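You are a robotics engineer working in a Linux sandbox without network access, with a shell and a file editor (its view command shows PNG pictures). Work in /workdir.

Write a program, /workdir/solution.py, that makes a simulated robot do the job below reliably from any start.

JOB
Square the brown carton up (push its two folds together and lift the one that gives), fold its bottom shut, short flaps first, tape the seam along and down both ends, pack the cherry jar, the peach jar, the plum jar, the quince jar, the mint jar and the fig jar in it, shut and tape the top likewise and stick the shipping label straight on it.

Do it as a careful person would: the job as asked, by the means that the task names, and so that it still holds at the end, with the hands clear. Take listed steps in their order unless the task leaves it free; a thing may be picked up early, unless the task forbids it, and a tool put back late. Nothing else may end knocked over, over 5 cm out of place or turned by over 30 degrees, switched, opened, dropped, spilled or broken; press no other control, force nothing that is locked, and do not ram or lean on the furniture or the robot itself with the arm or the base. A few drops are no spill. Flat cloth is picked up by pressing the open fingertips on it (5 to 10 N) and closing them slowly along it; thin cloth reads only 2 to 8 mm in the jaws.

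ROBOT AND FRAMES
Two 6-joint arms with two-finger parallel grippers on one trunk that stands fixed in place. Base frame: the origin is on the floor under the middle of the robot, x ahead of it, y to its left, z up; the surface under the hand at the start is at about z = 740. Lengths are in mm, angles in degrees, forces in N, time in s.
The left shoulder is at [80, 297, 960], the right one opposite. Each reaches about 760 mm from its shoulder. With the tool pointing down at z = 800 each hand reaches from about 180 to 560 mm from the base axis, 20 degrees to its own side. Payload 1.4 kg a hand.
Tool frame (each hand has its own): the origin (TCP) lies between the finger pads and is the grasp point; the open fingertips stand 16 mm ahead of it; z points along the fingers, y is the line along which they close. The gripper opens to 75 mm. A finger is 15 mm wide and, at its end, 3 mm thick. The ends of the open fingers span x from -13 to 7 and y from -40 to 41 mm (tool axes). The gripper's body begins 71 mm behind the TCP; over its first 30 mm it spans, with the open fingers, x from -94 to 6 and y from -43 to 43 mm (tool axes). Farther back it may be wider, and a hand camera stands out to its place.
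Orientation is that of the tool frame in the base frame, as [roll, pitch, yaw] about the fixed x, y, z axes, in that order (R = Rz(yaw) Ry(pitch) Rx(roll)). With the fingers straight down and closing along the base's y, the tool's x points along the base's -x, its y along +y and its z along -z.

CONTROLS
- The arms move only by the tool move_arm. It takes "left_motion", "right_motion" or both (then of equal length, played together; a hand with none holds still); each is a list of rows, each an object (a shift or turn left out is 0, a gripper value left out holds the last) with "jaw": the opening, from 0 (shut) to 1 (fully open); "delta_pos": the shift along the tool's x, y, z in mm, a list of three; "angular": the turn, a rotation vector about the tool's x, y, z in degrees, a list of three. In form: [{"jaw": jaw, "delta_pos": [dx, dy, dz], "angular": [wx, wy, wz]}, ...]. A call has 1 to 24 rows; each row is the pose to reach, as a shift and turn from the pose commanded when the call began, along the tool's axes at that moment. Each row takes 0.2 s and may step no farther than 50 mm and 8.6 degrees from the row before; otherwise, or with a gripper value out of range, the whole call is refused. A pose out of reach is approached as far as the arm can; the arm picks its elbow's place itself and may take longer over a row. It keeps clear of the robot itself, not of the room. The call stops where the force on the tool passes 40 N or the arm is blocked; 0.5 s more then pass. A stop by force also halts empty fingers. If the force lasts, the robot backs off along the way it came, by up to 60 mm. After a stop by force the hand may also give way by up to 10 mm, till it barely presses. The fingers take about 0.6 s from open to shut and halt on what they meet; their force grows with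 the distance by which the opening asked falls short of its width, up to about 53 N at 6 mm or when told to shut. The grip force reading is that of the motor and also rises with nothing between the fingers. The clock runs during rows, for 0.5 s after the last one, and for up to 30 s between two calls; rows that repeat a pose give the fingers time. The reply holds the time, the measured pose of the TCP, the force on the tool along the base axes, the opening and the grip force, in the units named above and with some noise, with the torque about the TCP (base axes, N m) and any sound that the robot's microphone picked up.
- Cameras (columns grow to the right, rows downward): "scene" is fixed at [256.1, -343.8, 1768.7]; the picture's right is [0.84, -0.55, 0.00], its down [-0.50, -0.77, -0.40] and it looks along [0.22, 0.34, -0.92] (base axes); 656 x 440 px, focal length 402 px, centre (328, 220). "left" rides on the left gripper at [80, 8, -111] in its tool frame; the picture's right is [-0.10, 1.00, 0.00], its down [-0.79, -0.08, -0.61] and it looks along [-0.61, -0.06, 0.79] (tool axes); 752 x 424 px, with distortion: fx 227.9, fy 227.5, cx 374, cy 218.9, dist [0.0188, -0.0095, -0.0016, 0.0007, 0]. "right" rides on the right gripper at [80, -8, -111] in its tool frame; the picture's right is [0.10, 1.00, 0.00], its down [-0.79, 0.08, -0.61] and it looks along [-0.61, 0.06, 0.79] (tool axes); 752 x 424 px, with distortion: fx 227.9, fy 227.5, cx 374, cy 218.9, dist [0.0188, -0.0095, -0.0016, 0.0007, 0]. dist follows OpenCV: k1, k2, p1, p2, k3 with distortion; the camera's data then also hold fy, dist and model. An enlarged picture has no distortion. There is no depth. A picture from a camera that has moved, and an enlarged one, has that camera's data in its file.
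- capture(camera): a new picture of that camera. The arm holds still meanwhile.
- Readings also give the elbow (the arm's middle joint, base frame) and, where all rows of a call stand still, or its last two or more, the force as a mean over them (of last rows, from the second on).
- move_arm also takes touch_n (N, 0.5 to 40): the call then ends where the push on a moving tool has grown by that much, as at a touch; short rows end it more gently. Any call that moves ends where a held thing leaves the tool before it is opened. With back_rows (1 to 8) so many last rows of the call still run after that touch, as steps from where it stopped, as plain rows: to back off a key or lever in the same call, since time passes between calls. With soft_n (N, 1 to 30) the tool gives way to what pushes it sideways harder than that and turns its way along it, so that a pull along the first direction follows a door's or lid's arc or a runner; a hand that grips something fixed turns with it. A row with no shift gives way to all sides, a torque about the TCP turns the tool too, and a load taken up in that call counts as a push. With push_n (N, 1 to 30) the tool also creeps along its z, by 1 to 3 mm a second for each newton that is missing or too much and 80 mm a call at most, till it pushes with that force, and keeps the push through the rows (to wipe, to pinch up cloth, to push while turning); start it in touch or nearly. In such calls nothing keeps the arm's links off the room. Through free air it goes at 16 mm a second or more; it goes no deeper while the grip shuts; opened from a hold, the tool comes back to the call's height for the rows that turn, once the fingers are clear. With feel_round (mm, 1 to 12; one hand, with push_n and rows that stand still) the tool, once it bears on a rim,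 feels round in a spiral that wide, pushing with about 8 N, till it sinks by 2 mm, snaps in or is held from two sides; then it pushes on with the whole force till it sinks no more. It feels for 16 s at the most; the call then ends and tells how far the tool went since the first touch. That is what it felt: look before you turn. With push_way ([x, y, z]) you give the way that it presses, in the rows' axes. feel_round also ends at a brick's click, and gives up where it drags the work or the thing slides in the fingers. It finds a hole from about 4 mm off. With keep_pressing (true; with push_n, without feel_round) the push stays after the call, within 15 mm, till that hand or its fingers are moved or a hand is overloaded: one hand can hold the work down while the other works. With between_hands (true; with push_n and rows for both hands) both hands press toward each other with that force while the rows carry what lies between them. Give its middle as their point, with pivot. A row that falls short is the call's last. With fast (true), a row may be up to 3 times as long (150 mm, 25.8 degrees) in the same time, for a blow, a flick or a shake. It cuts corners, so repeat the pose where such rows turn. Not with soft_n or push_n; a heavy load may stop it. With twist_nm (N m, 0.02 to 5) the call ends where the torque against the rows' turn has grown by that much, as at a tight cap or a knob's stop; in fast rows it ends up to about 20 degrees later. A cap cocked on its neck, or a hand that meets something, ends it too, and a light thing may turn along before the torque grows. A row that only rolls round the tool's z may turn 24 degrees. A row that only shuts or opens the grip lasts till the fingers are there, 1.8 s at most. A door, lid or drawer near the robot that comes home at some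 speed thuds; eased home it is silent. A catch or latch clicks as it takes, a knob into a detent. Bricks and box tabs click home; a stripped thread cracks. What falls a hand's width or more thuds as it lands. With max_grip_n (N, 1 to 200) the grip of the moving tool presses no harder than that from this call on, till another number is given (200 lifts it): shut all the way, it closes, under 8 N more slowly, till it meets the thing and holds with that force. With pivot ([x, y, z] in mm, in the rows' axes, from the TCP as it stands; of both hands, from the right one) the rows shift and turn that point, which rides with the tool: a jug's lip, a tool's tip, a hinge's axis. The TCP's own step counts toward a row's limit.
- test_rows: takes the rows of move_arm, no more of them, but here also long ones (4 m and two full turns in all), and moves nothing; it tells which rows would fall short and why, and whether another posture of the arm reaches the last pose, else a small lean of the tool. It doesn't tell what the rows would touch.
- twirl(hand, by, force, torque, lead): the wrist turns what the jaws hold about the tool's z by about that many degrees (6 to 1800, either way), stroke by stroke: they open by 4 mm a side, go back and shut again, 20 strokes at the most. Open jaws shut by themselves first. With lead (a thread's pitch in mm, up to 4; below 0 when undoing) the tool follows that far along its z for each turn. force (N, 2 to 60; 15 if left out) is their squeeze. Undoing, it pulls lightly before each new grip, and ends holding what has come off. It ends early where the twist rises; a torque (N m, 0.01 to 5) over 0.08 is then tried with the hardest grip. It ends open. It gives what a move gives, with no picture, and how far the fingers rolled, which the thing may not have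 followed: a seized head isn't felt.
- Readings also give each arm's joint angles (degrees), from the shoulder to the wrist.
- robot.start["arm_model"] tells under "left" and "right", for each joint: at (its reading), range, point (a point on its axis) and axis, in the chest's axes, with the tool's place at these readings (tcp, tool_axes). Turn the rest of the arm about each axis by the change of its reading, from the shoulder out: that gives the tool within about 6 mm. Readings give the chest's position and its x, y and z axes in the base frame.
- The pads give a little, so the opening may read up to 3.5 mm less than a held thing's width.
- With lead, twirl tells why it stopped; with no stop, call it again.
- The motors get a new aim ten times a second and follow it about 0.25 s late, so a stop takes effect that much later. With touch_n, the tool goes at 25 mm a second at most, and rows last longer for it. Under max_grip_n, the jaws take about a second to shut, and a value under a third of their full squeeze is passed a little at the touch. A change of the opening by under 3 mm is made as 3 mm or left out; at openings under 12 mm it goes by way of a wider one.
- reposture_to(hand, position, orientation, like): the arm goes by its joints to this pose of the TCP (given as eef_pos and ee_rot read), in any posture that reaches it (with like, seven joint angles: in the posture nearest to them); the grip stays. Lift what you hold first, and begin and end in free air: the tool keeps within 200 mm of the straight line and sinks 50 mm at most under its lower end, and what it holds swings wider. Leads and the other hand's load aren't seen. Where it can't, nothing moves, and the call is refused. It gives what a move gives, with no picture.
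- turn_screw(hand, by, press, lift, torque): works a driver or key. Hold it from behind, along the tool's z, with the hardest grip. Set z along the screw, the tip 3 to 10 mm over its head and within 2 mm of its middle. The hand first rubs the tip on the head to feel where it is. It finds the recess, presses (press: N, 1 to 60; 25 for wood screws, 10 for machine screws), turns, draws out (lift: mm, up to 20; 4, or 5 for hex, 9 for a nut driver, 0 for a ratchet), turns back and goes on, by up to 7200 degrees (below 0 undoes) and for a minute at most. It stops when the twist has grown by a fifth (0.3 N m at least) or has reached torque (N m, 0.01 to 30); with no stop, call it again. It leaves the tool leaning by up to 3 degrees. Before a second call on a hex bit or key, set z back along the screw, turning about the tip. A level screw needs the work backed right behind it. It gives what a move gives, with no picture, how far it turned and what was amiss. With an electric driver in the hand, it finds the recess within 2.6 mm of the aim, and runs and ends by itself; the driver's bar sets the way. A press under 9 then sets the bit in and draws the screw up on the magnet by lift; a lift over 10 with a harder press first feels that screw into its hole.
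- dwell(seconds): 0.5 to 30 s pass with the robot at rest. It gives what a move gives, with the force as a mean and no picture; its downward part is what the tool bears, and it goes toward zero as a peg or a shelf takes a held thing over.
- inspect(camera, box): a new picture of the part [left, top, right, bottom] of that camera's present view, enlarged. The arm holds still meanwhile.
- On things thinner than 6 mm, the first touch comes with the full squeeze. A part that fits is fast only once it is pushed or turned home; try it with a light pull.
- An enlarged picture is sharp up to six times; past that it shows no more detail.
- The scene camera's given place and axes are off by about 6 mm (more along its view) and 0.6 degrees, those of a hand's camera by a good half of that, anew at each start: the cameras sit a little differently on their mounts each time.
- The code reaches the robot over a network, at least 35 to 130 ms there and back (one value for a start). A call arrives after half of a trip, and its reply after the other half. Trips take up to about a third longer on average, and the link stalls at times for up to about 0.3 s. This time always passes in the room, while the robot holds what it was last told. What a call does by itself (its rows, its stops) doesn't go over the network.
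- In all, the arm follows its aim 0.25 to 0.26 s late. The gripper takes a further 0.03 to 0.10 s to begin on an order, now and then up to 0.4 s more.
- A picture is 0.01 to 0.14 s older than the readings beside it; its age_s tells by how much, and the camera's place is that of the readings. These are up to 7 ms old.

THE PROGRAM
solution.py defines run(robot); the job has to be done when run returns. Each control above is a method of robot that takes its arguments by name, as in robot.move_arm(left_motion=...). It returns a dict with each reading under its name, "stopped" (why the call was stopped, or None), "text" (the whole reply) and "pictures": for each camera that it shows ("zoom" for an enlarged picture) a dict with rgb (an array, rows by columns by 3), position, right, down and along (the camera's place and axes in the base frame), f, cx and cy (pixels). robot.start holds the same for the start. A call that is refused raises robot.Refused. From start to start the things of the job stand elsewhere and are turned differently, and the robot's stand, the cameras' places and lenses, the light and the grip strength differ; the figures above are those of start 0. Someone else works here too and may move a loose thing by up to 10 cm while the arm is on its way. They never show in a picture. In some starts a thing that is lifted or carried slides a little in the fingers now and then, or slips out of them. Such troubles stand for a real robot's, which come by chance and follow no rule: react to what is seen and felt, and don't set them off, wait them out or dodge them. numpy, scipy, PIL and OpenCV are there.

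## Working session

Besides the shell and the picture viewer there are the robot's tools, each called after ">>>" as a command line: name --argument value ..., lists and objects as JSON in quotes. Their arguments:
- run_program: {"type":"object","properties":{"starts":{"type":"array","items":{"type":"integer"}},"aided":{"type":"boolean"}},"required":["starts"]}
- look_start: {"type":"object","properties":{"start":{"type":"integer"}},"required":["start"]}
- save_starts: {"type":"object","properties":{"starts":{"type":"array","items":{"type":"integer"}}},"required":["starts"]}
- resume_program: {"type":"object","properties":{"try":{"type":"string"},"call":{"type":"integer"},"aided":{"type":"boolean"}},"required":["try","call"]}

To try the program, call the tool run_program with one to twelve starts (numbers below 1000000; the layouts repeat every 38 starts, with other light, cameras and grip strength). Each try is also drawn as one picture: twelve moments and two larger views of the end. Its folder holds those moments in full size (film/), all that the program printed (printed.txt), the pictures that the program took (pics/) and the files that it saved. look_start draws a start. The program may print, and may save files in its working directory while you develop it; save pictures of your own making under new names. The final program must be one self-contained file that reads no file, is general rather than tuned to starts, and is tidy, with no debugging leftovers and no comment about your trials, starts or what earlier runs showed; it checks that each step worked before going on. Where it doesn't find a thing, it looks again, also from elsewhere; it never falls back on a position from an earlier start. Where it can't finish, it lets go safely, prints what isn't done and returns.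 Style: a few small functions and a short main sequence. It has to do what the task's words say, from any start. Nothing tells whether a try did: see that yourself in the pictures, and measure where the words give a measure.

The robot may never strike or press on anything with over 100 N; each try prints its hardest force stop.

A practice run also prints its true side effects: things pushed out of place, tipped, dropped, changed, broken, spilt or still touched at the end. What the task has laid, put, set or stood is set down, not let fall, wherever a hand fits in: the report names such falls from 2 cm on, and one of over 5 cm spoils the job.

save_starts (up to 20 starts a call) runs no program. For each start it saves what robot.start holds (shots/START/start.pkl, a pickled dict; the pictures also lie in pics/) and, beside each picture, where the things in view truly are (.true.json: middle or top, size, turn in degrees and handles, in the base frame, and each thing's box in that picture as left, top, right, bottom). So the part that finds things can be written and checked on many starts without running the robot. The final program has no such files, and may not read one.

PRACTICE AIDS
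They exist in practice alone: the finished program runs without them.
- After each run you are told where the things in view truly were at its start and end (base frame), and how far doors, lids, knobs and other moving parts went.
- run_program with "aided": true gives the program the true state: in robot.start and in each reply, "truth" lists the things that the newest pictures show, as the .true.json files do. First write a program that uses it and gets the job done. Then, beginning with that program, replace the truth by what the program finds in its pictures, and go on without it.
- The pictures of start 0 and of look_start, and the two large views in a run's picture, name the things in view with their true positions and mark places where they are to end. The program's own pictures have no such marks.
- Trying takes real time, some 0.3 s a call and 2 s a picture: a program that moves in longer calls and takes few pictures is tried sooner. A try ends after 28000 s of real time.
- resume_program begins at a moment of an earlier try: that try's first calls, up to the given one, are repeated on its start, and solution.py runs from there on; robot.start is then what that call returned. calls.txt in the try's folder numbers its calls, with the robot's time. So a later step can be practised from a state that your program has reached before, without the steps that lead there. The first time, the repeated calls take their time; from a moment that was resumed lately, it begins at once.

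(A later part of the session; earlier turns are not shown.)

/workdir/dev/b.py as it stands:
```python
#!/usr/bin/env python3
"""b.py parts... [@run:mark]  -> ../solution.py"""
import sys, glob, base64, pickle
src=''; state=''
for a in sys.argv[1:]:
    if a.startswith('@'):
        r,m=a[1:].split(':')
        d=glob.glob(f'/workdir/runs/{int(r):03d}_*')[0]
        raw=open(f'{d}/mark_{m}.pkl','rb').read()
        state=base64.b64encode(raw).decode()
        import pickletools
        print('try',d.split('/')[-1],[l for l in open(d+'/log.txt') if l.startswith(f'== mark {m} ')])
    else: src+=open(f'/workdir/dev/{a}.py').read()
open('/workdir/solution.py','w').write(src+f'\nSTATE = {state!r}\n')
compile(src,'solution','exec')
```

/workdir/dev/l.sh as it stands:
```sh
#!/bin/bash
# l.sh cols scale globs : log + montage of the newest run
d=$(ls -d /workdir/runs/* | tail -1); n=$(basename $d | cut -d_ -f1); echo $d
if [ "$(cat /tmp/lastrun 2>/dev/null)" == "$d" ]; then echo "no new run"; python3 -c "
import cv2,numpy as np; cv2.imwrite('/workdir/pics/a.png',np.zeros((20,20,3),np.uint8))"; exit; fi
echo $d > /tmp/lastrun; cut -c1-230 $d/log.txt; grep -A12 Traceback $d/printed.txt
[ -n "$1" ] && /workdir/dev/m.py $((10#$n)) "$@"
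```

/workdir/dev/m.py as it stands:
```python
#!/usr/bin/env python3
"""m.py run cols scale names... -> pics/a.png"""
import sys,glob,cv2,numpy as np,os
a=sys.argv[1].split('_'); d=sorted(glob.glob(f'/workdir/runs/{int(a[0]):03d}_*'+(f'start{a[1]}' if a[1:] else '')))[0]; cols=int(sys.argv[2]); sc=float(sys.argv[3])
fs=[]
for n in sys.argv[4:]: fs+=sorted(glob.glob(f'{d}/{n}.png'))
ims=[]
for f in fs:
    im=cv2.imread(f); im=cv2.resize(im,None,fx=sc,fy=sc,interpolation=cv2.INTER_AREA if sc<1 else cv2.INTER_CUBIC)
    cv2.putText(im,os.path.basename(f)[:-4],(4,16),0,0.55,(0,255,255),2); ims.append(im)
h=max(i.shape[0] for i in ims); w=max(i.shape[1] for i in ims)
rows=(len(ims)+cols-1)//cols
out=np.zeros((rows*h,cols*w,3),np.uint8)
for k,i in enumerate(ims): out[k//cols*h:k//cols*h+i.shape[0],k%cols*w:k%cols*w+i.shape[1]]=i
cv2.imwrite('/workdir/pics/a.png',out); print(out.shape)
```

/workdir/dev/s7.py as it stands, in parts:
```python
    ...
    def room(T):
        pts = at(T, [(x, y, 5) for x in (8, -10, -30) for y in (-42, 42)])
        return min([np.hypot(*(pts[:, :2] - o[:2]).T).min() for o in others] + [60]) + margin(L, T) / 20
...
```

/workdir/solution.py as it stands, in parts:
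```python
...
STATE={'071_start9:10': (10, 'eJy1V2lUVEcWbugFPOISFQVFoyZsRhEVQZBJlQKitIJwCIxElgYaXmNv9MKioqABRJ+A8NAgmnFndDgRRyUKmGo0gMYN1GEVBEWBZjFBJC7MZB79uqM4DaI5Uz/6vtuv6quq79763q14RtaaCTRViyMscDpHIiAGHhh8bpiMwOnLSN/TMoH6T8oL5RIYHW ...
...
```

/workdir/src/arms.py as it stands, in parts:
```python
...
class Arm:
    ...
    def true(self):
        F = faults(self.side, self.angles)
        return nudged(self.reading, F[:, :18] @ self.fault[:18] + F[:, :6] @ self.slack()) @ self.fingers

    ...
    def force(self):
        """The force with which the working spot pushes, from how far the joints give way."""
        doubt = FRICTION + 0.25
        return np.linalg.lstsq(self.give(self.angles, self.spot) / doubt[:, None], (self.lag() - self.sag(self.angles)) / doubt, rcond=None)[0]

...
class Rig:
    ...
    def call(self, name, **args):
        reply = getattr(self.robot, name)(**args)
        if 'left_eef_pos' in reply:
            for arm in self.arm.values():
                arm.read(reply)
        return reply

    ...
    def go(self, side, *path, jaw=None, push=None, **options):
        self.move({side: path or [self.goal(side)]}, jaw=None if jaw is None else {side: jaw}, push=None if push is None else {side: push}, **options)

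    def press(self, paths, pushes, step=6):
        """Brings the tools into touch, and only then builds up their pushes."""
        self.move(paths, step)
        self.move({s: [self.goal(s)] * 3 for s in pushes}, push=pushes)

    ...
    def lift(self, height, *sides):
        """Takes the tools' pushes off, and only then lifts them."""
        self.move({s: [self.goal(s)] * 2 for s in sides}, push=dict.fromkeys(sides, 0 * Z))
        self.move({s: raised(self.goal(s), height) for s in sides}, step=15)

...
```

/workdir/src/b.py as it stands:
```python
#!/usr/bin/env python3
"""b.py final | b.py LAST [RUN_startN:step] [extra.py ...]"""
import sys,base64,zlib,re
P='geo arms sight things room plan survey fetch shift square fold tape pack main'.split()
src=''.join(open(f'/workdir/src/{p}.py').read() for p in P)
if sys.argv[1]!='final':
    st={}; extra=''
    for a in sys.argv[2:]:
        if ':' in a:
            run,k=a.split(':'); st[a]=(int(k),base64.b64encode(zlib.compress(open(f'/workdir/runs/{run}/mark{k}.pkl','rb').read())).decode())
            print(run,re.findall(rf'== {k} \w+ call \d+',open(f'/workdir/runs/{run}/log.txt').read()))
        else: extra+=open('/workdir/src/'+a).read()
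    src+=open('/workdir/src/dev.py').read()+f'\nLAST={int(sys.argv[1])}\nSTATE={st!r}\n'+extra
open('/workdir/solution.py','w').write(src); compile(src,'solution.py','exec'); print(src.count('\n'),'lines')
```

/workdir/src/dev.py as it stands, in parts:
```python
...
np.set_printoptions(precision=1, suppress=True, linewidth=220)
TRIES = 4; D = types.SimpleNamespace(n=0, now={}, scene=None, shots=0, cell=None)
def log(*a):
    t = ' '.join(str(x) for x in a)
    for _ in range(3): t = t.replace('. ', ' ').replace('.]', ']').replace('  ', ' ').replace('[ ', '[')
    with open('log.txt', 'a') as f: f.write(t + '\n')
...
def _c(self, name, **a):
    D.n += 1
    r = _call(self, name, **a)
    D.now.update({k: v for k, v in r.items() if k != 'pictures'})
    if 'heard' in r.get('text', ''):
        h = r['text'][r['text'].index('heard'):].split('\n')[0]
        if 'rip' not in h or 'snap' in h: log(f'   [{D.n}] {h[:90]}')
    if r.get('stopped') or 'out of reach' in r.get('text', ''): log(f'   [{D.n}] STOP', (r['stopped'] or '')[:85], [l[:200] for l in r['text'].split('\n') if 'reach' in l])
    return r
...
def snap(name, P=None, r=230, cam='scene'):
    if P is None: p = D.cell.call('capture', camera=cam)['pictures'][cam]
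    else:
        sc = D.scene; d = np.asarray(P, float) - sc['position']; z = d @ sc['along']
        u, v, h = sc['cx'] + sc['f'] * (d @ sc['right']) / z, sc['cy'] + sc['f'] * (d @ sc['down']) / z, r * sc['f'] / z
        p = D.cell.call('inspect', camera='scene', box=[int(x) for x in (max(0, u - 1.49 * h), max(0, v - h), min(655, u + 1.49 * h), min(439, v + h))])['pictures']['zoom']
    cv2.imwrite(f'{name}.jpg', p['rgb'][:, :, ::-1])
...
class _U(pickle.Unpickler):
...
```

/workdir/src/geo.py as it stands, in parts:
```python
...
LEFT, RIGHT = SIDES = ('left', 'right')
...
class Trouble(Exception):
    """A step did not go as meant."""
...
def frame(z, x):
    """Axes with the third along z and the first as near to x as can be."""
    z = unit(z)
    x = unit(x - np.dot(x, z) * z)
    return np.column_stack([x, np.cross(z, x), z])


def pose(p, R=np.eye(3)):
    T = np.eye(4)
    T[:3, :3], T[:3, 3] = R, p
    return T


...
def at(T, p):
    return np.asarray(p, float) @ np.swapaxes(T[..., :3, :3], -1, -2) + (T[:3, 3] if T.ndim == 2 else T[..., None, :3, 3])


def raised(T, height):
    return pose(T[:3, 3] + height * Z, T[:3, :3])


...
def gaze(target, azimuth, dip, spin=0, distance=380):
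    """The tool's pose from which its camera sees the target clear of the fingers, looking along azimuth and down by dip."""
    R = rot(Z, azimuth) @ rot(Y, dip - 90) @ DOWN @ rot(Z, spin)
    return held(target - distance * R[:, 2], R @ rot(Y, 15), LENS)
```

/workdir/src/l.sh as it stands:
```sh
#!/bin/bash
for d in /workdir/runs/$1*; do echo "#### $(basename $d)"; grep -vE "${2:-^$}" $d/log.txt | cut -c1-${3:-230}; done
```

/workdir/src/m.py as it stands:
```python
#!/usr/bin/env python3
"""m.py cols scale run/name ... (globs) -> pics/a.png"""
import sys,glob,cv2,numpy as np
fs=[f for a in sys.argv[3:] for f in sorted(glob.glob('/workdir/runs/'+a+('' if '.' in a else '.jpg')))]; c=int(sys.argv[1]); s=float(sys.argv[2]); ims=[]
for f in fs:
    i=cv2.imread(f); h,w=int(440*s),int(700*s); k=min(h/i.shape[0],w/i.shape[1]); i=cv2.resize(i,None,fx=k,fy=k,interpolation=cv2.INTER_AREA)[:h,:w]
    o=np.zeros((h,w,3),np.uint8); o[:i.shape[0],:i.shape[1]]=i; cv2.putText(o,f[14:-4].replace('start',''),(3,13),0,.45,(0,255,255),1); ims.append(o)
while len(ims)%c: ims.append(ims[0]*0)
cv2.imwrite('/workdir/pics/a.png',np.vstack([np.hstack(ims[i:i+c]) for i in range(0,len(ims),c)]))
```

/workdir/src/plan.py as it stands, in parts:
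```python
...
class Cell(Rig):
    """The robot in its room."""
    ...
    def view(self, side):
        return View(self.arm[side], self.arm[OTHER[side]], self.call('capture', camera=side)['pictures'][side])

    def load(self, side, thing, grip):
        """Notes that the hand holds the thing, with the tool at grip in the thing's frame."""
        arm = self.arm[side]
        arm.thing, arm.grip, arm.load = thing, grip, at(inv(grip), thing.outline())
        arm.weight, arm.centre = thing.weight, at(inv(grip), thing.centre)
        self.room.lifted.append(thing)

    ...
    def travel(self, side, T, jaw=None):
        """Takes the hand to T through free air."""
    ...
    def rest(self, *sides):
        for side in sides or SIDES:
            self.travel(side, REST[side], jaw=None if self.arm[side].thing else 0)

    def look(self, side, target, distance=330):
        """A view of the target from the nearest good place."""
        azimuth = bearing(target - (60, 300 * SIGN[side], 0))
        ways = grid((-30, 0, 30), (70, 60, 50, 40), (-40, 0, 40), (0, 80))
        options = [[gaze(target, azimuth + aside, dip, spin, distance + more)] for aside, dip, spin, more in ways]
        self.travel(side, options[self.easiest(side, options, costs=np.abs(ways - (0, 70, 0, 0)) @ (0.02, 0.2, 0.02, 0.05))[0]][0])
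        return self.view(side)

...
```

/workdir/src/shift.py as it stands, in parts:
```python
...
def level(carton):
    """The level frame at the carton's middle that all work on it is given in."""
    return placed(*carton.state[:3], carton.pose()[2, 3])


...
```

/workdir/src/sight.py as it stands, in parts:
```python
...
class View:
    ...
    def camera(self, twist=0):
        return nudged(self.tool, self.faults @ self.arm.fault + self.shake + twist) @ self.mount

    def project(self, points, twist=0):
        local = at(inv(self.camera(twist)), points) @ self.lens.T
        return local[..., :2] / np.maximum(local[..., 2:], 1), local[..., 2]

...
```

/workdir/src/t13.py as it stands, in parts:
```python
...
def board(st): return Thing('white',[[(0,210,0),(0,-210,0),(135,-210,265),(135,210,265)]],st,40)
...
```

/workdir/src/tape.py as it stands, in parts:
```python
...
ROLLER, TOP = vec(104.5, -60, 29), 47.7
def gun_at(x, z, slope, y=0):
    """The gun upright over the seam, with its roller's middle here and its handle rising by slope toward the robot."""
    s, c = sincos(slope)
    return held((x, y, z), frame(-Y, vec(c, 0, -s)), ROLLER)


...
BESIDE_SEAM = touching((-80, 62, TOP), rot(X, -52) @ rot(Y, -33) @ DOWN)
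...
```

```bash
cd /workdir/src; ./l.sh 073 | sed 's/bbf:90 btf:90 bw:90 ftf:90 ltf:90 lw:90 rtf:90//' | cut -c1-210
```

```text
#### 073_start9
== 10 fold_top_longs call 521 t 0
 shift ['left'] to [435 -20] -45 ease 6
 shift ['left'] to [435 -20] -45 ease 6
 at [430 -21 -46] ease 6
 likelier (0, 2) 0 -431
 [565] s10 est [433 -21 -46 90 52 88 52 88] [90 54 88 53 86] true [430 -27 787] az -46 up 1.00 btf:52 bw:90 ftf:52 ltf:87 lw:90 rbf:90 rtf:87 rw:90
== 11 tape_seam call 565 t 1120
 at [433 -21 -46] ease 6
 [577] press_:1587 | l [396 21 870] off [0 3 -1] P[2 -2 -8] w72.8
 [578] press_:1587 | l [399 20 858] off [3 2 -4] P[0 -1 -7] w59.8
 [579] press_:1587 | l [399 20 843] off [3 2 -8] P[-1 0 -8] w50.4
 [580] press_:1587 | l [395 21 834] off [-1 3 -6] P[1 -1 -20] w47.6
 [582] draw_t:1596 btf:90 bw:90 ftf:90 ltf:90 lw:90 rbf:90 rtf:90 rw:90 | r [531 -124 778] off [-2 1 -0] P[2 2 -4] w21.7
 [584] draw_t:1597 btf:90 bw:90 ftf:90 ltf:90 lw:90 rbf:90 rtf:90 rw:90 | r [520 -112 779] off [-2 1 1] P[-2 4 -1] w21.7
 [585] heard: snap, rip
 [586] draw_t:1598 btf:90 bw:90 ftf:90 ltf:90 lw:90 rbf:90 rtf:90 rw:90 | r [520 -102 845] off [-2 12 10] P[-3 2 -0] w21.7
 [588] draw_t:1599 btf:90 bw:90 ftf:90 ltf:90 lw:90 rbf:90 rtf:90 rw:90 | r [528 -109 867] off [7 3 8] P[-2 -2 2] w21.7
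 [590] draw_t:1600 btf:90 bw:90 ftf:90 ltf:90 lw:90 rbf:90 rtf:90 rw:90 | r [504 -96 856] off [-1 0 1] P[1 1 -1] w21.7
 [592] draw_t:1601 btf:90 bw:90 ftf:90 ltf:90 lw:90 rbf:90 rtf:90 rw:90 | r [499 -88 851] off [-0 2 -0] P[-1 -0 -5] w21.7
 [594] draw_t:1602 btf:90 bw:90 ftf:90 ltf:90 lw:90 rbf:90 rtf:90 rw:90 | l [395 20 841] off [-1 2 2] P[3 -2 -8] w47.6
 [596] draw_t:1602 btf:90 bw:90 ftf:90 ltf:90 lw:90 rbf:90 rtf:90 rw:90 | l [400 18 863] off [4 0 -1] P[-2 1 5] w47.2
 [598] draw_t:1603 btf:90 bw:90 ftf:90 ltf:90 lw:90 rbf:90 rtf:90 rw:90 | l [424 84 872] off [1 1 -1] P[-1 -0 2] w0.0
 [600] draw_t:1604 btf:90 bw:90 ftf:90 ltf:90 lw:90 rbf:90 rtf:90 rw:90 | l [425 81 843] off [2 -1 1] P[0 -0 -0] w0.0
 [602] draw_t:1604 btf:90 bw:90 ftf:90 ltf:90 lw:90 rbf:90 rtf:90 rw:90 | l [425 84 838] off [2 1 -4] P[0 -0 -10] w0.0
 [604] draw_t:1605 btf:90 bw:90 ftf:90 ltf:90 lw:90 rbf:90 rtf:90 rw:90 | r [362 55 852] off [1 1 1] P[-0 -0 -5] w21.7
 [606] draw_t:1606 btf:90 bw:90 ftf:90 ltf:90 lw:90 rbf:90 rtf:90 rw:90 | r [348 61 846] off [-7 1 -5] P[4 1 -1] w21.7
 [608] draw_t:1607 btf:90 bw:90 ftf:90 ltf:90 lw:90 rbf:90 rtf:90 rw:90 | r [339 77 819] off [-0 -0 1] P[0 -0 0] w21.7
 [610] draw_t:1608 btf:90 bw:90 ftf:90 ltf:90 lw:90 rbf:90 rtf:90 rw:90 | r [345 72 819] off [1 1 2] P[4 -1 -1] w21.7
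 [612] draw_t:1609 btf:90 bw:90 ftf:90 ltf:90 lw:90 rbf:90 rtf:90 rw:90 | r [345 72 780] off [1 1 4] P[5 -2 -2] w21.7
 [614] draw_t:1610 btf:90 bw:90 ftf:90 ltf:90 lw:90 rbf:90 rtf:90 rw:90 | r [328 86 815] off [-5 2 -3] P[1 -0 -2] w21.7
 [616] draw_t:1611 btf:90 bw:90 ftf:90 ltf:90 lw:90 rbf:90 rtf:90 rw:90 | l [426 83 840] off [3 0 -3] P[0 -0 0] w0.0
 [618] draw_t:1611 btf:90 bw:90 ftf:90 ltf:90 lw:90 rbf:90 rtf:90 rw:90 | l [425 82 883] off [3 -1 0] P[-1 2 2] w0.0
 [621] draw_t:1613 btf:90 bw:90 ftf:90 ltf:90 lw:90 rbf:90 rtf:90 rw:90 | r [326 85 895] off [-3 -2 -3] P[-3 -1 3] w21.7
 [622] heard: snap
 [623] draw_t:1614 btf:90 bw:90 ftf:90 ltf:90 lw:90 rbf:90 rtf:90 rw:90 | r [303 -64 916] off [-2 -3 -1] P[1 0 -3] w21.7
 put tape gun r [421 -590 42] -> [421 -590 42] w 21.7
 likelier (0, 2) 52 -131
 [633] s11 est [429 -22 -47 90 90 90 90 90] [91 86 87 86 91] true [430 -27 787] az -46 up 1.00 btf:90 bw:90 ftf:90 ltf:90 lw:90 rbf:90 rtf:90 rw:90
== 12 return_gun call 633 t 1232
 put tape gun r [424 -591 46] -> [580 -234 7] w 21.7
 [643] s12 est [429 -22 -47 90 90 90 90 90] [91 86 87 86 91] true [430 -27 787] az -46 up 1.00 btf:90 bw:90 ftf:90 ltf:90 lw:90 rbf:90 rtf:90 rw:90
== 13 stick_label call 643 t 1252
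 shift ['left', 'right'] to [510 -20] -30 ease 17
 [649] stick_:1701 bbf:90 btf:90 bw:90 fbf:90 ftf:90 ltf:90 lw:90 rbf:90 rtf:90 rw:90 | l [489 35 789] off [-1 0 1] P[1 -2 -2] w0.0 | r [368 -79 789] off [-0 1 2] P[6 2 -6] w0.0
 [651] stick_:1701 bbf:90 btf:90 bw:90 fbf:90 ftf:90 ltf:90 lw:90 rbf:90 rtf:90 rw:90 | l [489 30 788] off [2 -3 0] P[-10 -9 0] w0.0 | r [369 -77 787] off [-2 0 -1] P[14 11 -3] w0.0
 [653] stick_:1701 bbf:90 btf:90 bw:90 fbf:90 ftf:90 ltf:90 lw:90 rbf:90 rtf:90 | l [549 48 788] off [-1 -2 -0] P[-5 -9 1] w0.0 | r [467 -91 785] off [-3 -1 -3] P[12 16 -5] w0.0
 [655] stick_:1701 bbf:90 btf:90 bw:90 fbf:90 ftf:90 ltf:90 lw:90 rbf:90 rtf:90 rw:90 | l [552 53 789] off [2 3 1] P[1 -1 -1] w0.0 | r [466 -91 785] off [-3 -1 -3] P[6 4 -6] w0.0
 [657] stick_:1701 bbf:90 btf:90 bw:90 fbf:90 ftf:90 ltf:90 lw:90 rbf:90 rtf:90 rw:90 | l [570 84 787] off [2 4 -0] P[-1 -2 -1] w0.0 | r [450 -122 788] off [-2 -2 -0] P[2 2 -1] w0.0
 at [510 -22 -29] ease 18
 [667] peel_l:1690 btf:90 bw:90 ftf:90 ltf:90 lw:90 rbf:90 rtf:90 rw:90 | r [511 -397 816] off [-2 -2 -1] P[11 1 -7] w30.1
 [669] peel_l:1691 btf:90 bw:90 ftf:90 ltf:90 lw:90 rbf:90 rtf:90 rw:90 | r [515 -398 826] off [-1 -2 -1] P[5 1 -4] w30.1
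 [671] peel_l:1692 btf:90 bw:90 ftf:90 ltf:90 lw:90 rbf:90 rtf:90 rw:90 | r [516 -397 831] off [1 -1 5] P[6 0 -5] w0.3
 [673] peel_l:1693 btf:90 bw:90 ftf:90 ltf:90 lw:90 rbf:90 rtf:90 rw:90 | r [516 -398 855] off [-2 -2 -1] P[5 0 -3] w0.3
 [675] peel_l:1694 btf:90 bw:90 ftf:90 ltf:90 lw:90 rbf:90 rtf:90 rw:90 | r [508 -397 943] off [0 -2 1] P[-4 1 2] w0.3
 [677] stick_:1704 btf:90 bw:90 ftf:90 ltf:90 lw:90 rbf:90 rtf:90 rw:90 | r [481 -60 924] off [-5 -1 -3] P[5 0 0] w0.3
 [680] stick_:1705 btf:90 bw:90 ftf:90 ltf:90 lw:90 rbf:90 rtf:90 rw:90 | r [454 -42 849] off [2 -2 6] P[-0 0 -1] w0.3
 [682] stick_:1706 btf:90 bw:90 ftf:90 ltf:90 lw:90 rbf:90 rtf:90 rw:90 | r [449 -45 851] off [-1 -6 1] P[-2 -0 -1] w12.2
 [684] stick_:1707 btf:90 bw:90 ftf:90 ltf:90 lw:90 rbf:90 rtf:90 rw:90 | r [416 -22 860] off [-3 0 -3] P[-1 -1 1] w12.2
 [686] stick_:1708 btf:90 bw:90 ftf:90 ltf:90 lw:90 rbf:90 rtf:90 rw:90 | r [398 -9 897] off [-1 1 0] P[-3 -1 1] w12.2
 [689] stick_:1711 btf:90 bw:90 ftf:90 ltf:90 lw:90 rbf:90 rtf:90 rw:90 | r [522 -75 844] off [0 -1 1] P[2 2 -4] w0.0
 [691] stick_:1711 btf:90 bw:90 ftf:90 ltf:90 lw:90 rbf:90 rtf:90 rw:90 | r [522 -71 841] off [0 3 -2] P[-0 0 -8] w0.0
 [693] stick_:1712 btf:90 bw:90 ftf:90 ltf:90 lw:90 rbf:90 rtf:90 rw:90 | r [524 -73 843] off [2 1 0] P[1 1 -1] w0.0
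 [695] stick_:1712 btf:90 bw:90 ftf:90 ltf:90 lw:90 rbf:90 rtf:90 rw:90 | r [522 -73 861] off [0 0 -1] P[-3 -1 6] w0.0
 [697] stick_:1711 btf:90 bw:90 ftf:90 ltf:90 lw:90 rbf:90 rtf:90 rw:90 | r [488 -54 843] off [-1 2 1] P[2 1 -3] w0.0
 [699] stick_:1711 btf:90 bw:90 ftf:90 ltf:90 lw:90 rbf:90 rtf:90 rw:90 | r [491 -54 842] off [2 1 -1] P[1 0 -10] w0.0
 [701] stick_:1712 btf:90 bw:90 ftf:90 ltf:90 lw:90 rbf:90 rtf:90 rw:90 | r [491 -56 843] off [2 -0 0] P[1 0 -2] w0.0
 [703] stick_:1712 btf:90 bw:90 ftf:90 ltf:90 lw:90 rbf:90 rtf:90 rw:90 | r [488 -54 862] off [-1 2 -1] P[-2 -2 4] w0.0
 [705] stick_:1711 btf:90 bw:90 ftf:90 ltf:90 lw:90 rbf:90 rtf:90 rw:90 | r [456 -38 843] off [1 -1 0] P[2 1 -3] w0.0
 [707] stick_:1711 btf:90 bw:90 ftf:90 ltf:90 lw:90 rbf:90 rtf:90 rw:90 | r [458 -35 842] off [2 2 -0] P[1 0 -10] w0.0
 [709] stick_:1712 btf:90 bw:90 ftf:90 ltf:90 lw:90 rbf:90 rtf:90 rw:90 | r [458 -38 843] off [2 -1 0] P[2 1 -3] w0.0
 [711] stick_:1712 btf:90 bw:90 ftf:90 ltf:90 lw:90 rbf:90 rtf:90 rw:90 | r [454 -37 863] off [-2 -0 0] P[-2 -2 5] w0.0
 [713] s13 est [510 -22 -29 90 90 90 90 90] [90 87 85 87 91] true [508 -23 787] az -28 up 1.00 btf:90 bw:90 ftf:90 ltf:90 lw:90 rtf:90
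== 14 end call 713 t 1350
```

```bash
cd /workdir/src; ./m.py 2 1.0 '073*/s11' '073*/s13'
```

```text
(no output)
```

View /workdir/pics/a.png

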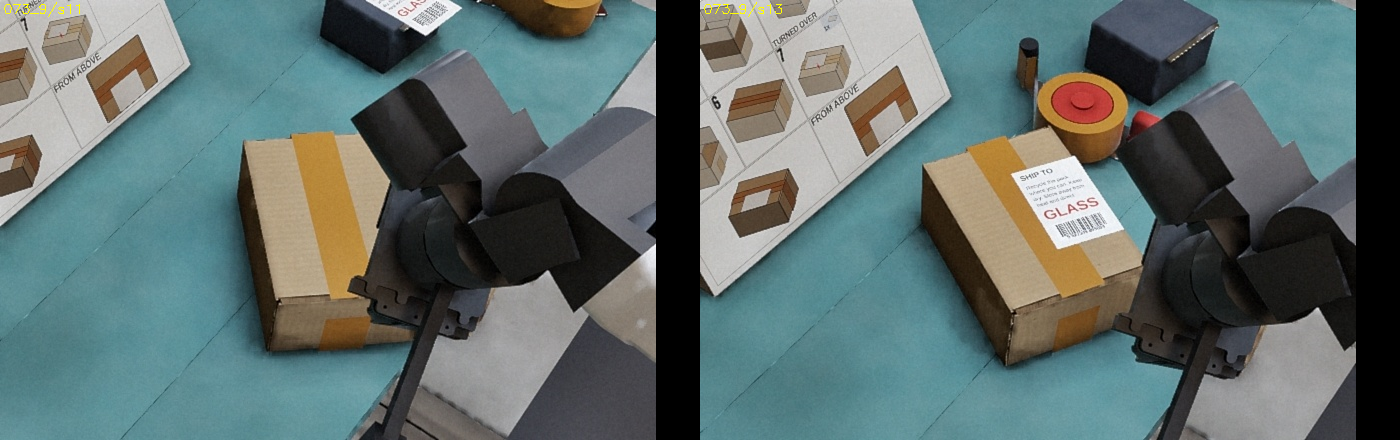

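```bash
cd /workdir/src; ls ../runs/073_start9/pics/*.png | sed 's/.*\///' | tr '\n' ' ' | cut -c1-1500; grep -n "rip" ../runs/073_start9/calls.txt | head; tail -3 ../runs/073_start9/calls.txt | cut -c1-300; ls ../runs/073_start9 ../runs/073_start9/film | tr '\n' ' ' | cut -c1-1200
```

```text
579_zoom.png 581_left.png 582_right.png 593_left.png 594_right.png 598_left.png 599_right.png 622_left.png 623_right.png 624_zoom.png 627_right.png 634_left.png 635_right.png 641_zoom.png 643_zoom.png 645_zoom.png 647_zoom.png 649_zoom.png 652_zoom.png 654_zoom.png 656_zoom.png 658_zoom.png 660_zoom.png 662_zoom.png 664_zoom.png 666_zoom.png 668_zoom.png 670_zoom.png 672_zoom.png 674_zoom.png 676_zoom.png 678_zoom.png 681_zoom.png 683_zoom.png 692_left.png 693_right.png 694_zoom.png 696_right.png 704_zoom.png 707_left.png 708_right.png 710_zoom.png 712_zoom.png 714_zoom.png 716_zoom.png 718_zoom.png 721_left.png 722_right.png 724_right.png 729_zoom.png 731_zoom.png 733_zoom.png 735_zoom.png 737_zoom.png 739_zoom.png 742_zoom.png 744_zoom.png 746_zoom.png 748_zoom.png 751_zoom.png 753_zoom.png 755_zoom.png 757_zoom.png 759_zoom.png 761_zoom.png 763_zoom.png 765_zoom.png 767_zoom.png 769_zoom.png 771_zoom.png 773_zoom.png 775_zoom.png 
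711 1345.4 s inspect
712 1350.1 s move_arm
713 1350.1 s inspect
../runs/073_start9: calls.txt film film.png log.txt m0581.jpg m0583.jpg m0585.jpg m0587.jpg m0589.jpg m0591.jpg m0593.jpg m0595.jpg m0597.jpg m0599.jpg m0601.jpg m0603.jpg m0605.jpg m0607.jpg m0609.jpg m0611.jpg m0613.jpg m0615.jpg m0617.jpg m0620.jpg m0622.jpg m0648.jpg m0650.jpg m0652.jpg m0654.jpg m0656.jpg m0666.jpg m0668.jpg m0670.jpg m0672.jpg m0674.jpg m0676.jpg m0679.jpg m0681.jpg m0683.jpg m0685.jpg m0688.jpg m0690.jpg m0692.jpg m0694.jpg m0696.jpg m0698.jpg m0700.jpg m0702.jpg m0704.jpg m0706.jpg m0708.jpg m0710.jpg mark10.pkl mark11.pkl mark12.pkl mark13.pkl mark14.pkl pics printed.txt refind.pkl s10.jpg s11.jpg s12.jpg s13.jpg solution.py  ../runs/073_start9/film: 00_1045s.png 01_1045s.png 02_1107s.png 03_1107s.png 04_1166s.png 05_1166s.png 06_1232s.png 07_1232s.png 08_1297s.png 09_1297s.png 10_1350s.png 11_1350s.png 
```

```bash
cd /workdir/src; python3 - <<'E'
import cv2,numpy as np
r='/workdir/runs/073_start9/'
def c(f,b,z,flip=False):
    i=cv2.imread(r+f)[b[1]:b[3],b[0]:b[2]]
    if flip: i=i[::-1,::-1]
    i=np.clip(i*(125/i.mean()),0,255).astype(np.uint8)
    return cv2.resize(cv2.resize(i,None,fx=z,fy=z,interpolation=cv2.INTER_CUBIC),(460,380))
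cv2.imwrite('/workdir/pics/a.png',np.vstack([np.hstack([c('pics/692_left.png',(270,40,440,180),3,1),c('pics/693_right.png',(320,30,490,170),3,1),c('pics/707_left.png',(200,0,560,300),2,1)]),np.hstack([c('m0607.jpg',(200,130,520,400),2),c('m0611.jpg',(200,130,520,400),2),c('m0620.jpg',(200,130,520,400),2)])]))
E
```

```text
(no output)
```

View /workdir/pics/a.png

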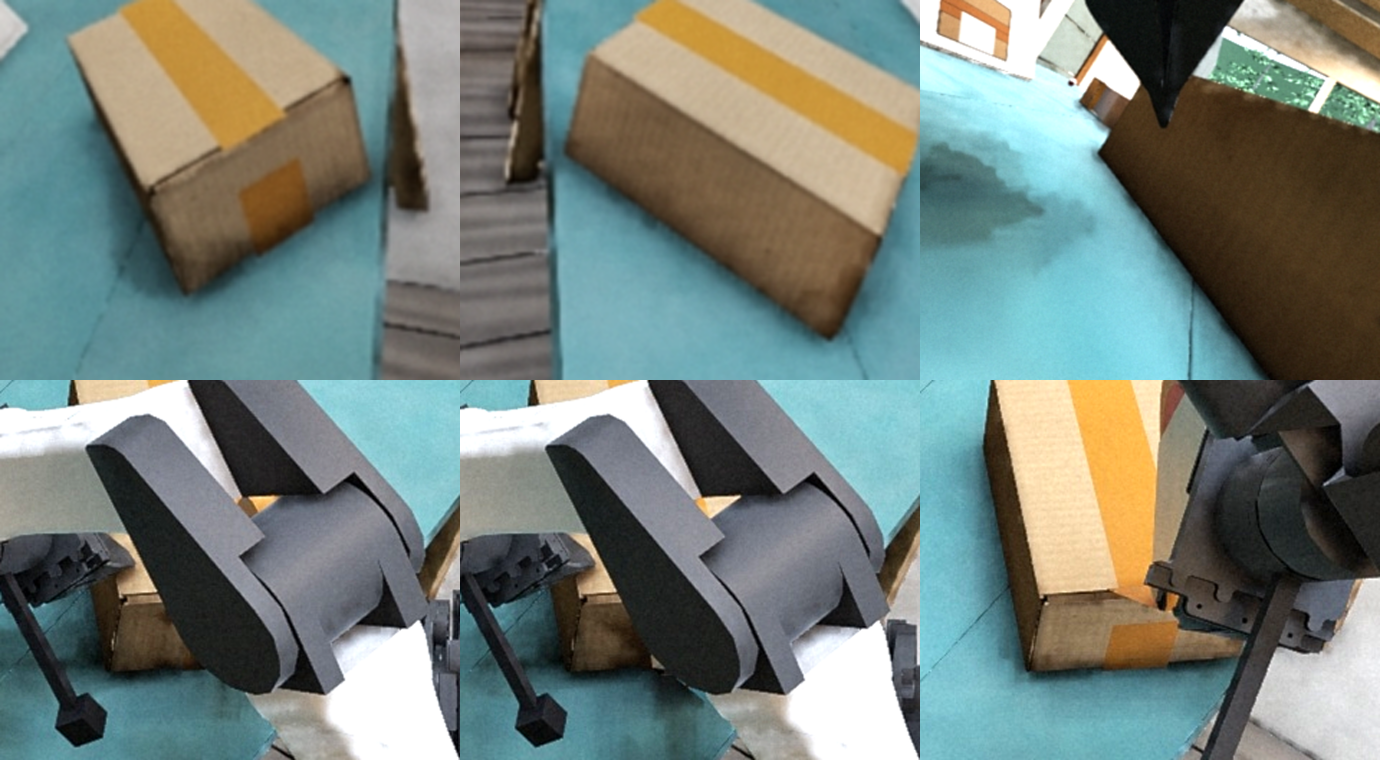

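```bash
cd /workdir/src; sed -i "s/if 'rip' not in h or 'snap' in h: log/if RIPS or 'rip' not in h or 'snap' in h: log/; s/^TRIES = 4;/RIPS = 0; TRIES = 4;/" dev.py; cat > x5.py <<'E'

RIPS=1; TRIES=1
def draw_tape(cell, F):
    def roll(*stops, push=(0, 0), step=5):
        cell.go(RIGHT, *[F @ gun_at(*stop) @ cell.arm[RIGHT].grip for stop in stops], push=F[:3, :3] @ (push[0], 0, push[1]), step=step)
        a=cell.arm[RIGHT]; G=inv(F)@a.true()@inv(a.grip)
        log('  ',D.n,stops[-1],push,'roller',at(G,ROLLER).round(),'axis',(G[:3,2]*57.3).round(),'P',(F[:3,:3].T@a.force()).round(),a.width)
    def pic(): snap(f'h{D.n:04d}',cam='right')
    roll((148, 90, 85), (145, -10, 85), step=25); pic()
    roll((128, -10, 85), push=(-5, 0), step=4)
    roll((128, 5, 85), push=(-5, 2), step=8)
    roll((128, 20, 85), push=(-5, 2), step=8); pic()
    roll((128, 40, 85), push=(-5, 2), step=8)
    roll((127, 71, 83), push=(0, 3)); pic()
    roll((104, 67, 83))
    roll((96, 63, 83), push=(0, -8))
    cell.lift(25, LEFT)
    cell.go(LEFT, raised(F @ BESIDE_SEAM, 30), jaw=0)
    cell.press({LEFT: F @ BESIDE_SEAM}, {LEFT: -16 * Z})
    roll((-105, 63, 75), push=(0, -5), step=10)
    roll((-113, 63, 55), push=(0, -2), step=8)
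    roll((-128, 63, 48), (-136, 50, 42), (-136, 30, 42), step=8); pic()
    for f in (2,3,4,5,6,8):
        roll((-128.5, 30, 42), push=(f, 0))
        roll((-128.5, 18, 42), push=(f, 0)); pic()
    roll((-128.5, -12, 42), push=(6, 0)); pic()
    roll((-140, -12, 42)); pic()
    raise Trouble('stop')
E
./b.py 11 073_start9:11 x5.py
```

```text
073_start9 ['== 11 tape_seam call 565']
1909 lines
```

>>> resume_program --try "073_start9" --call 565 --aided true

```text
start 9: the program ran to its end; ended at 1202 s after 59 calls; force stops 0; side effects: post carton front top is still touched; post tape gun is still touched; picture: runs/074_start9/film.png
truly, at the start (base frame, mm): brown carton middle [508.0, 115.0, 742.0], turned -87.0 degrees; cherry jar middle [434.0, 298.0, 770.0], turned 159.0 degrees; brown carton inside top [468.0, 113.0, 818.0], turned -87.0 degrees; peach jar middle [330.0, 244.0, 770.0], turned -130.0 degrees; plum jar middle [525.0, 525.0, 770.0], turned -178.0 degrees; quince jar middle [695.0, 195.0, 770.0], turned 15.0 degrees; mint jar middle [350.0, 395.0, 770.0], turned -92.0 degrees; fig jar middle [594.0, 511.0, 770.0], turned -88.0 degrees; shipping label middle [552.0, -402.0, 815.0], turned -97.0 degrees; brown carton back bottom flap middle [433.0, -39.0, 751.0], turned to 0.0 degrees (shut 90.0, open 0.0); brown carton right bottom flap middle [439.0, -74.0, 744.0], turned to -0.0 degrees (shut 90.0, open 0.0); brown carton front bottom flap middle [424.0, 110.0, 742.0], turned to 0.0 degrees (shut 90.0, open 0.0); brown carton left bottom flap middle [426.0, 146.0, 748.0], turned to 0.0 degrees (shut 90.0, open 0.0); brown carton back wall middle [516.0, -35.0, 751.0], turned to 178.0 degrees (shut 90.0,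 open 0.0); brown carton left wall middle [506.0, 150.0, 748.0], turned to 2.0 degrees (shut 90.0, open 0.0); brown carton back top flap middle [600.0, -30.0, 751.0], turned to 0.0 degrees (shut 90.0, open 0.0)
truly, at the end (base frame, mm): brown carton middle [486.0, 27.0, 787.0], turned -46.0 degrees; cherry jar middle [457.0, 1.0, 774.0], turned 84.0 degrees; quince jar middle [402.0, -56.0, 774.0], turned 143.0 degrees; mint jar middle [511.0, -49.0, 778.0], turned 102.0 degrees; fig jar middle [453.0, -109.0, 778.0], turned -25.0 degrees; shipping label middle [552.0, -402.0, 815.0], turned -97.0 degrees; red tape gun middle [283.0, 122.0, 902.0], turned -49.0 degrees; brown carton left top flap middle [379.0, 27.0, 829.0], turned to 89.9 degrees (shut 90.0, open 0.0); brown carton front top flap middle [458.0, 0.0, 833.0], turned to 90.3 degrees (shut 90.0, open 0.0); brown carton left wall middle [353.0, 54.0, 787.0], turned to 89.7 degrees (shut 90.0, open 0.0); brown carton back top flap middle [403.0, -53.0, 833.0], turned to 90.0 degrees (shut 90.0, open 0.0); brown carton right top flap middle [481.0, -80.0, 829.0], turned to 89.9 degrees (shut 90.0, open 0.0); brown carton back wall middle [375.0, -80.0, 787.0], turned to 90.3 degrees (shut 90.0, open 0.0); brown carton right bottom flap middle [481.0, -80.0, 745.0], turned to 89.7 degrees (shut 90.0, open 0.0); brown carton right wall middle [508.0, -107.0, 787.0], turned to 89.7 degrees (shut 90.0, open 0.0); leaflet middle [841.0, 12.0, 873.0], turned -91.0 degrees
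truly, parts that move: brown carton back bottom flap turns from 90 (shut) to 0 (open) degrees: 0 at the start, 0 to 0 on the way, 0 at the end; brown carton right bottom flap turns from 90 (shut) to 0 (open) degrees: -0 at the start, -0 to 89.8 on the way, 89.7 at the end; brown carton front bottom flap turns from 90 (shut) to 0 (open) degrees: 0 at the start, 0 to 0 on the way, 0 at the end; brown carton left bottom flap turns from 90 (shut) to 0 (open) degrees: 0 at the start, 0 to 0 on the way, 0 at the end; brown carton back wall turns from 90 (shut) to 0 (open) degrees: 178 at the start, 90.2 to 178 on the way, 90.3 at the end; brown carton left wall turns from 90 (shut) to 0 (open) degrees: 2 at the start, 2 to 89.8 on the way, 89.7 at the end; brown carton back top flap turns from 90 (shut) to 0 (open) degrees: 0 at the start, 0 to 90.3 on the way, 90 at the end; brown carton right top flap turns from 90 (shut) to 0 (open) degrees: 86.8 at the start, 86.8 to 90 on the way, 89.9 at the end
```

```bash
cd /workdir/src; ./l.sh 074 | cut -c1-150 | head -45; ./m.py 4 0.55 '074*/h*'
```

```text
#### 074_start9
== 11 tape_seam call 565 t 0
 at [433 -21 -46] ease 6
 581 (145, -10, 85) (0, 0) roller [140 -7 -12] axis [-1 -57 1] P [1 5 -6] 21.7
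 [583] heard: rip
 583 (128, -10, 85) (-5, 0) roller [126 -1 -9] axis [-1 -57 0] P [-4 2 -2] 21.7
 584 (128, 5, 85) (-5, 2) roller [126 4 10] axis [-1 -57 -1] P [-4 -1 1] 21.7
 [585] heard: snap, rip
 585 (128, 20, 85) (-5, 2) roller [127 5 25] axis [-1 -57 -1] P [-5 -3 4] 21.7
 [587] heard: rip
 587 (128, 40, 85) (-5, 2) roller [127 4 45] axis [-1 -57 -1] P [-5 -2 2] 21.7
 588 (127, 71, 83) (0, 3) roller [132 8 80] axis [0 -57 -1] P [-0 -2 2] 21.7
 590 (104, 67, 83) (0, 0) roller [101 -0 68] axis [-0 -57 0] P [0 1 -1] 21.7
 [591] heard: rip
 591 (96, 63, 83) (0, -8) roller [97 3 63] axis [-1 -57 -1] P [-1 -2 -4] 21.7
 [597] heard: rip, rip, rip, rip
 597 (-105, 63, 75) (0, -5) roller [-104 2 65] axis [-1 -57 -0] P [-0 -1 -5] 21.7
 598 (-113, 63, 55) (0, -2) roller [-123 -4 57] axis [1 -57 1] P [3 4 -3] 21.7
 599 (-136, 30, 42) (0, 0) roller [-137 -2 32] axis [0 -57 0] P [1 2 -0] 21.7
 601 (-128.5, 30, 42) (2, 0) roller [-129 -0 32] axis [1 -57 1] P [4 4 -2] 21.7
 602 (-128.5, 18, 42) (2, 0) roller [-129 1 21] axis [1 -57 0] P [5 3 -3] 21.7
 604 (-128.5, 30, 42) (3, 0) roller [-131 2 29] axis [1 -57 1] P [3 0 -1] 21.7
 605 (-128.5, 18, 42) (3, 0) roller [-129 2 21] axis [2 -57 0] P [4 1 -1] 21.7
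 607 (-128.5, 30, 42) (4, 0) roller [-130 2 30] axis [2 -57 1] P [4 -1 -0] 21.7
 608 (-128.5, 18, 42) (4, 0) roller [-128 2 22] axis [2 -57 1] P [5 2 -1] 21.7
 [610] heard: rip
 610 (-128.5, 30, 42) (5, 0) roller [-130 4 31] axis [2 -57 1] P [4 -1 0] 21.7
 611 (-128.5, 18, 42) (5, 0) roller [-129 4 22] axis [2 -57 1] P [6 2 -2] 21.7
 613 (-128.5, 30, 42) (6, 0) roller [-129 3 31] axis [1 -57 1] P [5 -1 1] 21.7
 614 (-128.5, 18, 42) (6, 0) roller [-129 6 22] axis [2 -57 0] P [6 0 -1] 21.7
 616 (-128.5, 30, 42) (8, 0) roller [-127 2 31] axis [1 -57 1] P [6 -2 1] 21.7
 617 (-128.5, 18, 42) (8, 0) roller [-128 4 23] axis [1 -57 0] P [9 2 -1] 21.7
 [619] heard: rip, snap, rip
 619 (-128.5, -12, 42) (6, 0) roller [-129 6 -7] axis [1 -57 0] P [6 0 -1] 21.7
 621 (-140, -12, 42) (0, 0) roller [-141 -6 -12] axis [0 -57 1] P [1 0 -2] 21.7
TROUBLE 1 stop draw_tape:1909 < tape_seam:1623
 [622] | l [423 86 837] off [1 3 -5] P[0 -1 -14] w0.0 | r [331 76 775] off [-5 -4 -0] P[1 -0 -2] w21.7
 [623] tr1 est [433 -21 -46 90 90 90 90 90] [90 54 88 53 86] true [431 -27 787] az -46 up 1.00 btf:90 bw:90 ftf:90 ltf:90 lw:90 rbf:90 rtf:90 rw:90
FAILED Trouble('tape_seam') attempt:1759
 [623] | l [423 86 837] off [1 3 -5] P[0 -1 -14] w0.0 | r [331 76 775] off [-5 -4 -0] P[1 -0 -2] w21.7
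 [624] fail est [433 -21 -46 90 90 90 90 90] [90 54 88 53 86] true [431 -27 787] az -46 up 1.00 btf:90 bw:90 ftf:90 ltf:90 lw:90 rbf:90 rtf:90 rw:90
```

View /workdir/pics/a.png

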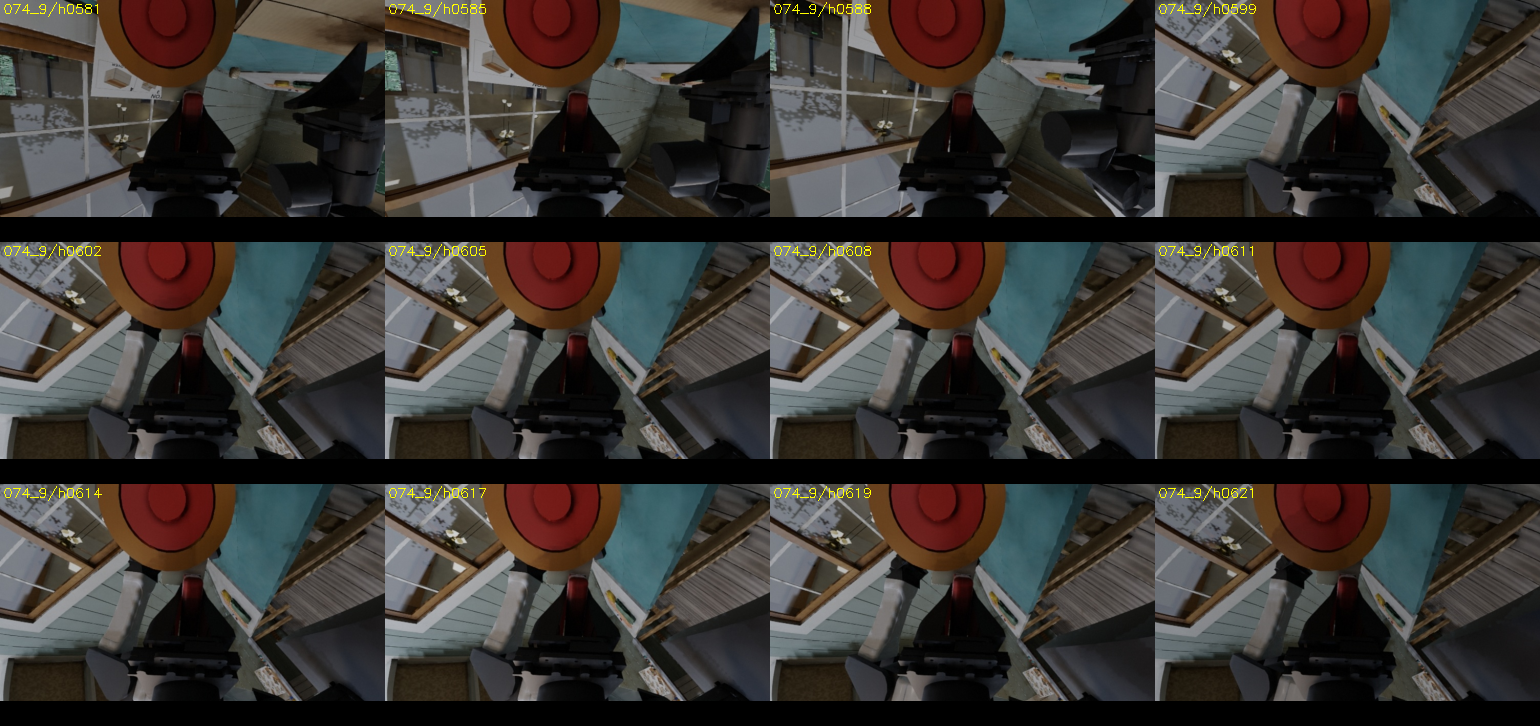

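```bash
cd /workdir; ls -S runs/00[3-9]*/*.{png,jpg} 2>/dev/null | grep -iv film | head -20; grep -l -i "board\|leaflet" dev/*.py | head; grep -n "snap" runs/07[01]*/log.txt runs/069*/log.txt | head
```

```text
runs/008_start37/scene.png
runs/007_start37/a2.png
runs/007_start37/a1.png
runs/007_start37/b10.png
runs/005_start37/b90.png
runs/007_start37/b20.png
runs/005_start37/b20.png
runs/007_start37/b80.png
runs/005_start37/b10.png
runs/005_start37/a2.png
runs/007_start37/b60.png
runs/007_start37/b90.png
runs/005_start37/b80.png
runs/007_start37/b40.png
runs/005_start37/a1.png
runs/005_start37/b40.png
runs/007_start37/c0.png
runs/007_start37/c1.png
runs/005_start37/a0.png
runs/005_start37/b60.png
runs/070_start9/log.txt:27: [289] heard: snap
runs/071_start9/log.txt:140: [603] heard: snap
```

```bash
cd /workdir/src; cat > x6.py <<'E'

def run(robot):
    cell = D.cell = Cell(robot)
    first, st, D.scene, D.n = [(k, *_U(io.BytesIO(zlib.decompress(base64.b64decode(b)))).load()) for k, b in STATE.values()][0]; cell.__dict__.update(st)
    B = cell.room.board.pose(); c = at(B, (67, 0, 132))
    cell.travel(LEFT, gaze(c, -25, 30, 0, 330))
    v = cell.view(LEFT)
    out = []
    for k, y in enumerate((105, -105)):
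      for j, (x, z) in enumerate(((101, 199), (34, 66))):
        pts = at(B, [(x + a * 37, y + b * 112, z + a * 73) for a, b in ((1, 1), (1, -1), (-1, -1), (-1, 1))])
        u = v.project(pts)[0]; lo, hi = u.min(0) - 8, u.max(0) + 8
        p = cell.call('inspect', camera='left', box=[int(t) for t in (*lo, *hi)])['pictures']['zoom']
        C = v.camera() @ inv(v.mount) @ inv(cell.arm[LEFT].reading) @ pose(p['position'], frame(p['along'], p['right']))
        l = at(inv(C), pts); uv = l[:, :2] / l[:, 2:] * p['f'] + (p['cx'], p['cy'])
        H = cv2.getPerspectiveTransform(uv.astype('f4'), np.float32([(0, 0), (672, 0), (672, 490), (0, 490)]))
        out.append(cv2.warpPerspective(p['rgb'][:, :, ::-1], H, (672, 490)))
    cv2.imwrite('board.jpg', np.hstack([np.vstack(out[:2]), np.vstack(out[2:])]))
    for k, (az, x) in enumerate(((-46, -113.5), (134, 113.5))):
        F = level(cell.room.carton); t = at(F, (x, 0, 0))
        side = LEFT if k == 0 else RIGHT
        cell.rest(); v = cell.look(side, t, 300); cv2.imwrite(f'end{k}.jpg', v.rgb[::-1, ::-1, ::-1])
E
./b.py 11 073_start9:11 x6.py
```

```text
073_start9 ['== 11 tape_seam call 565']
1903 lines
```

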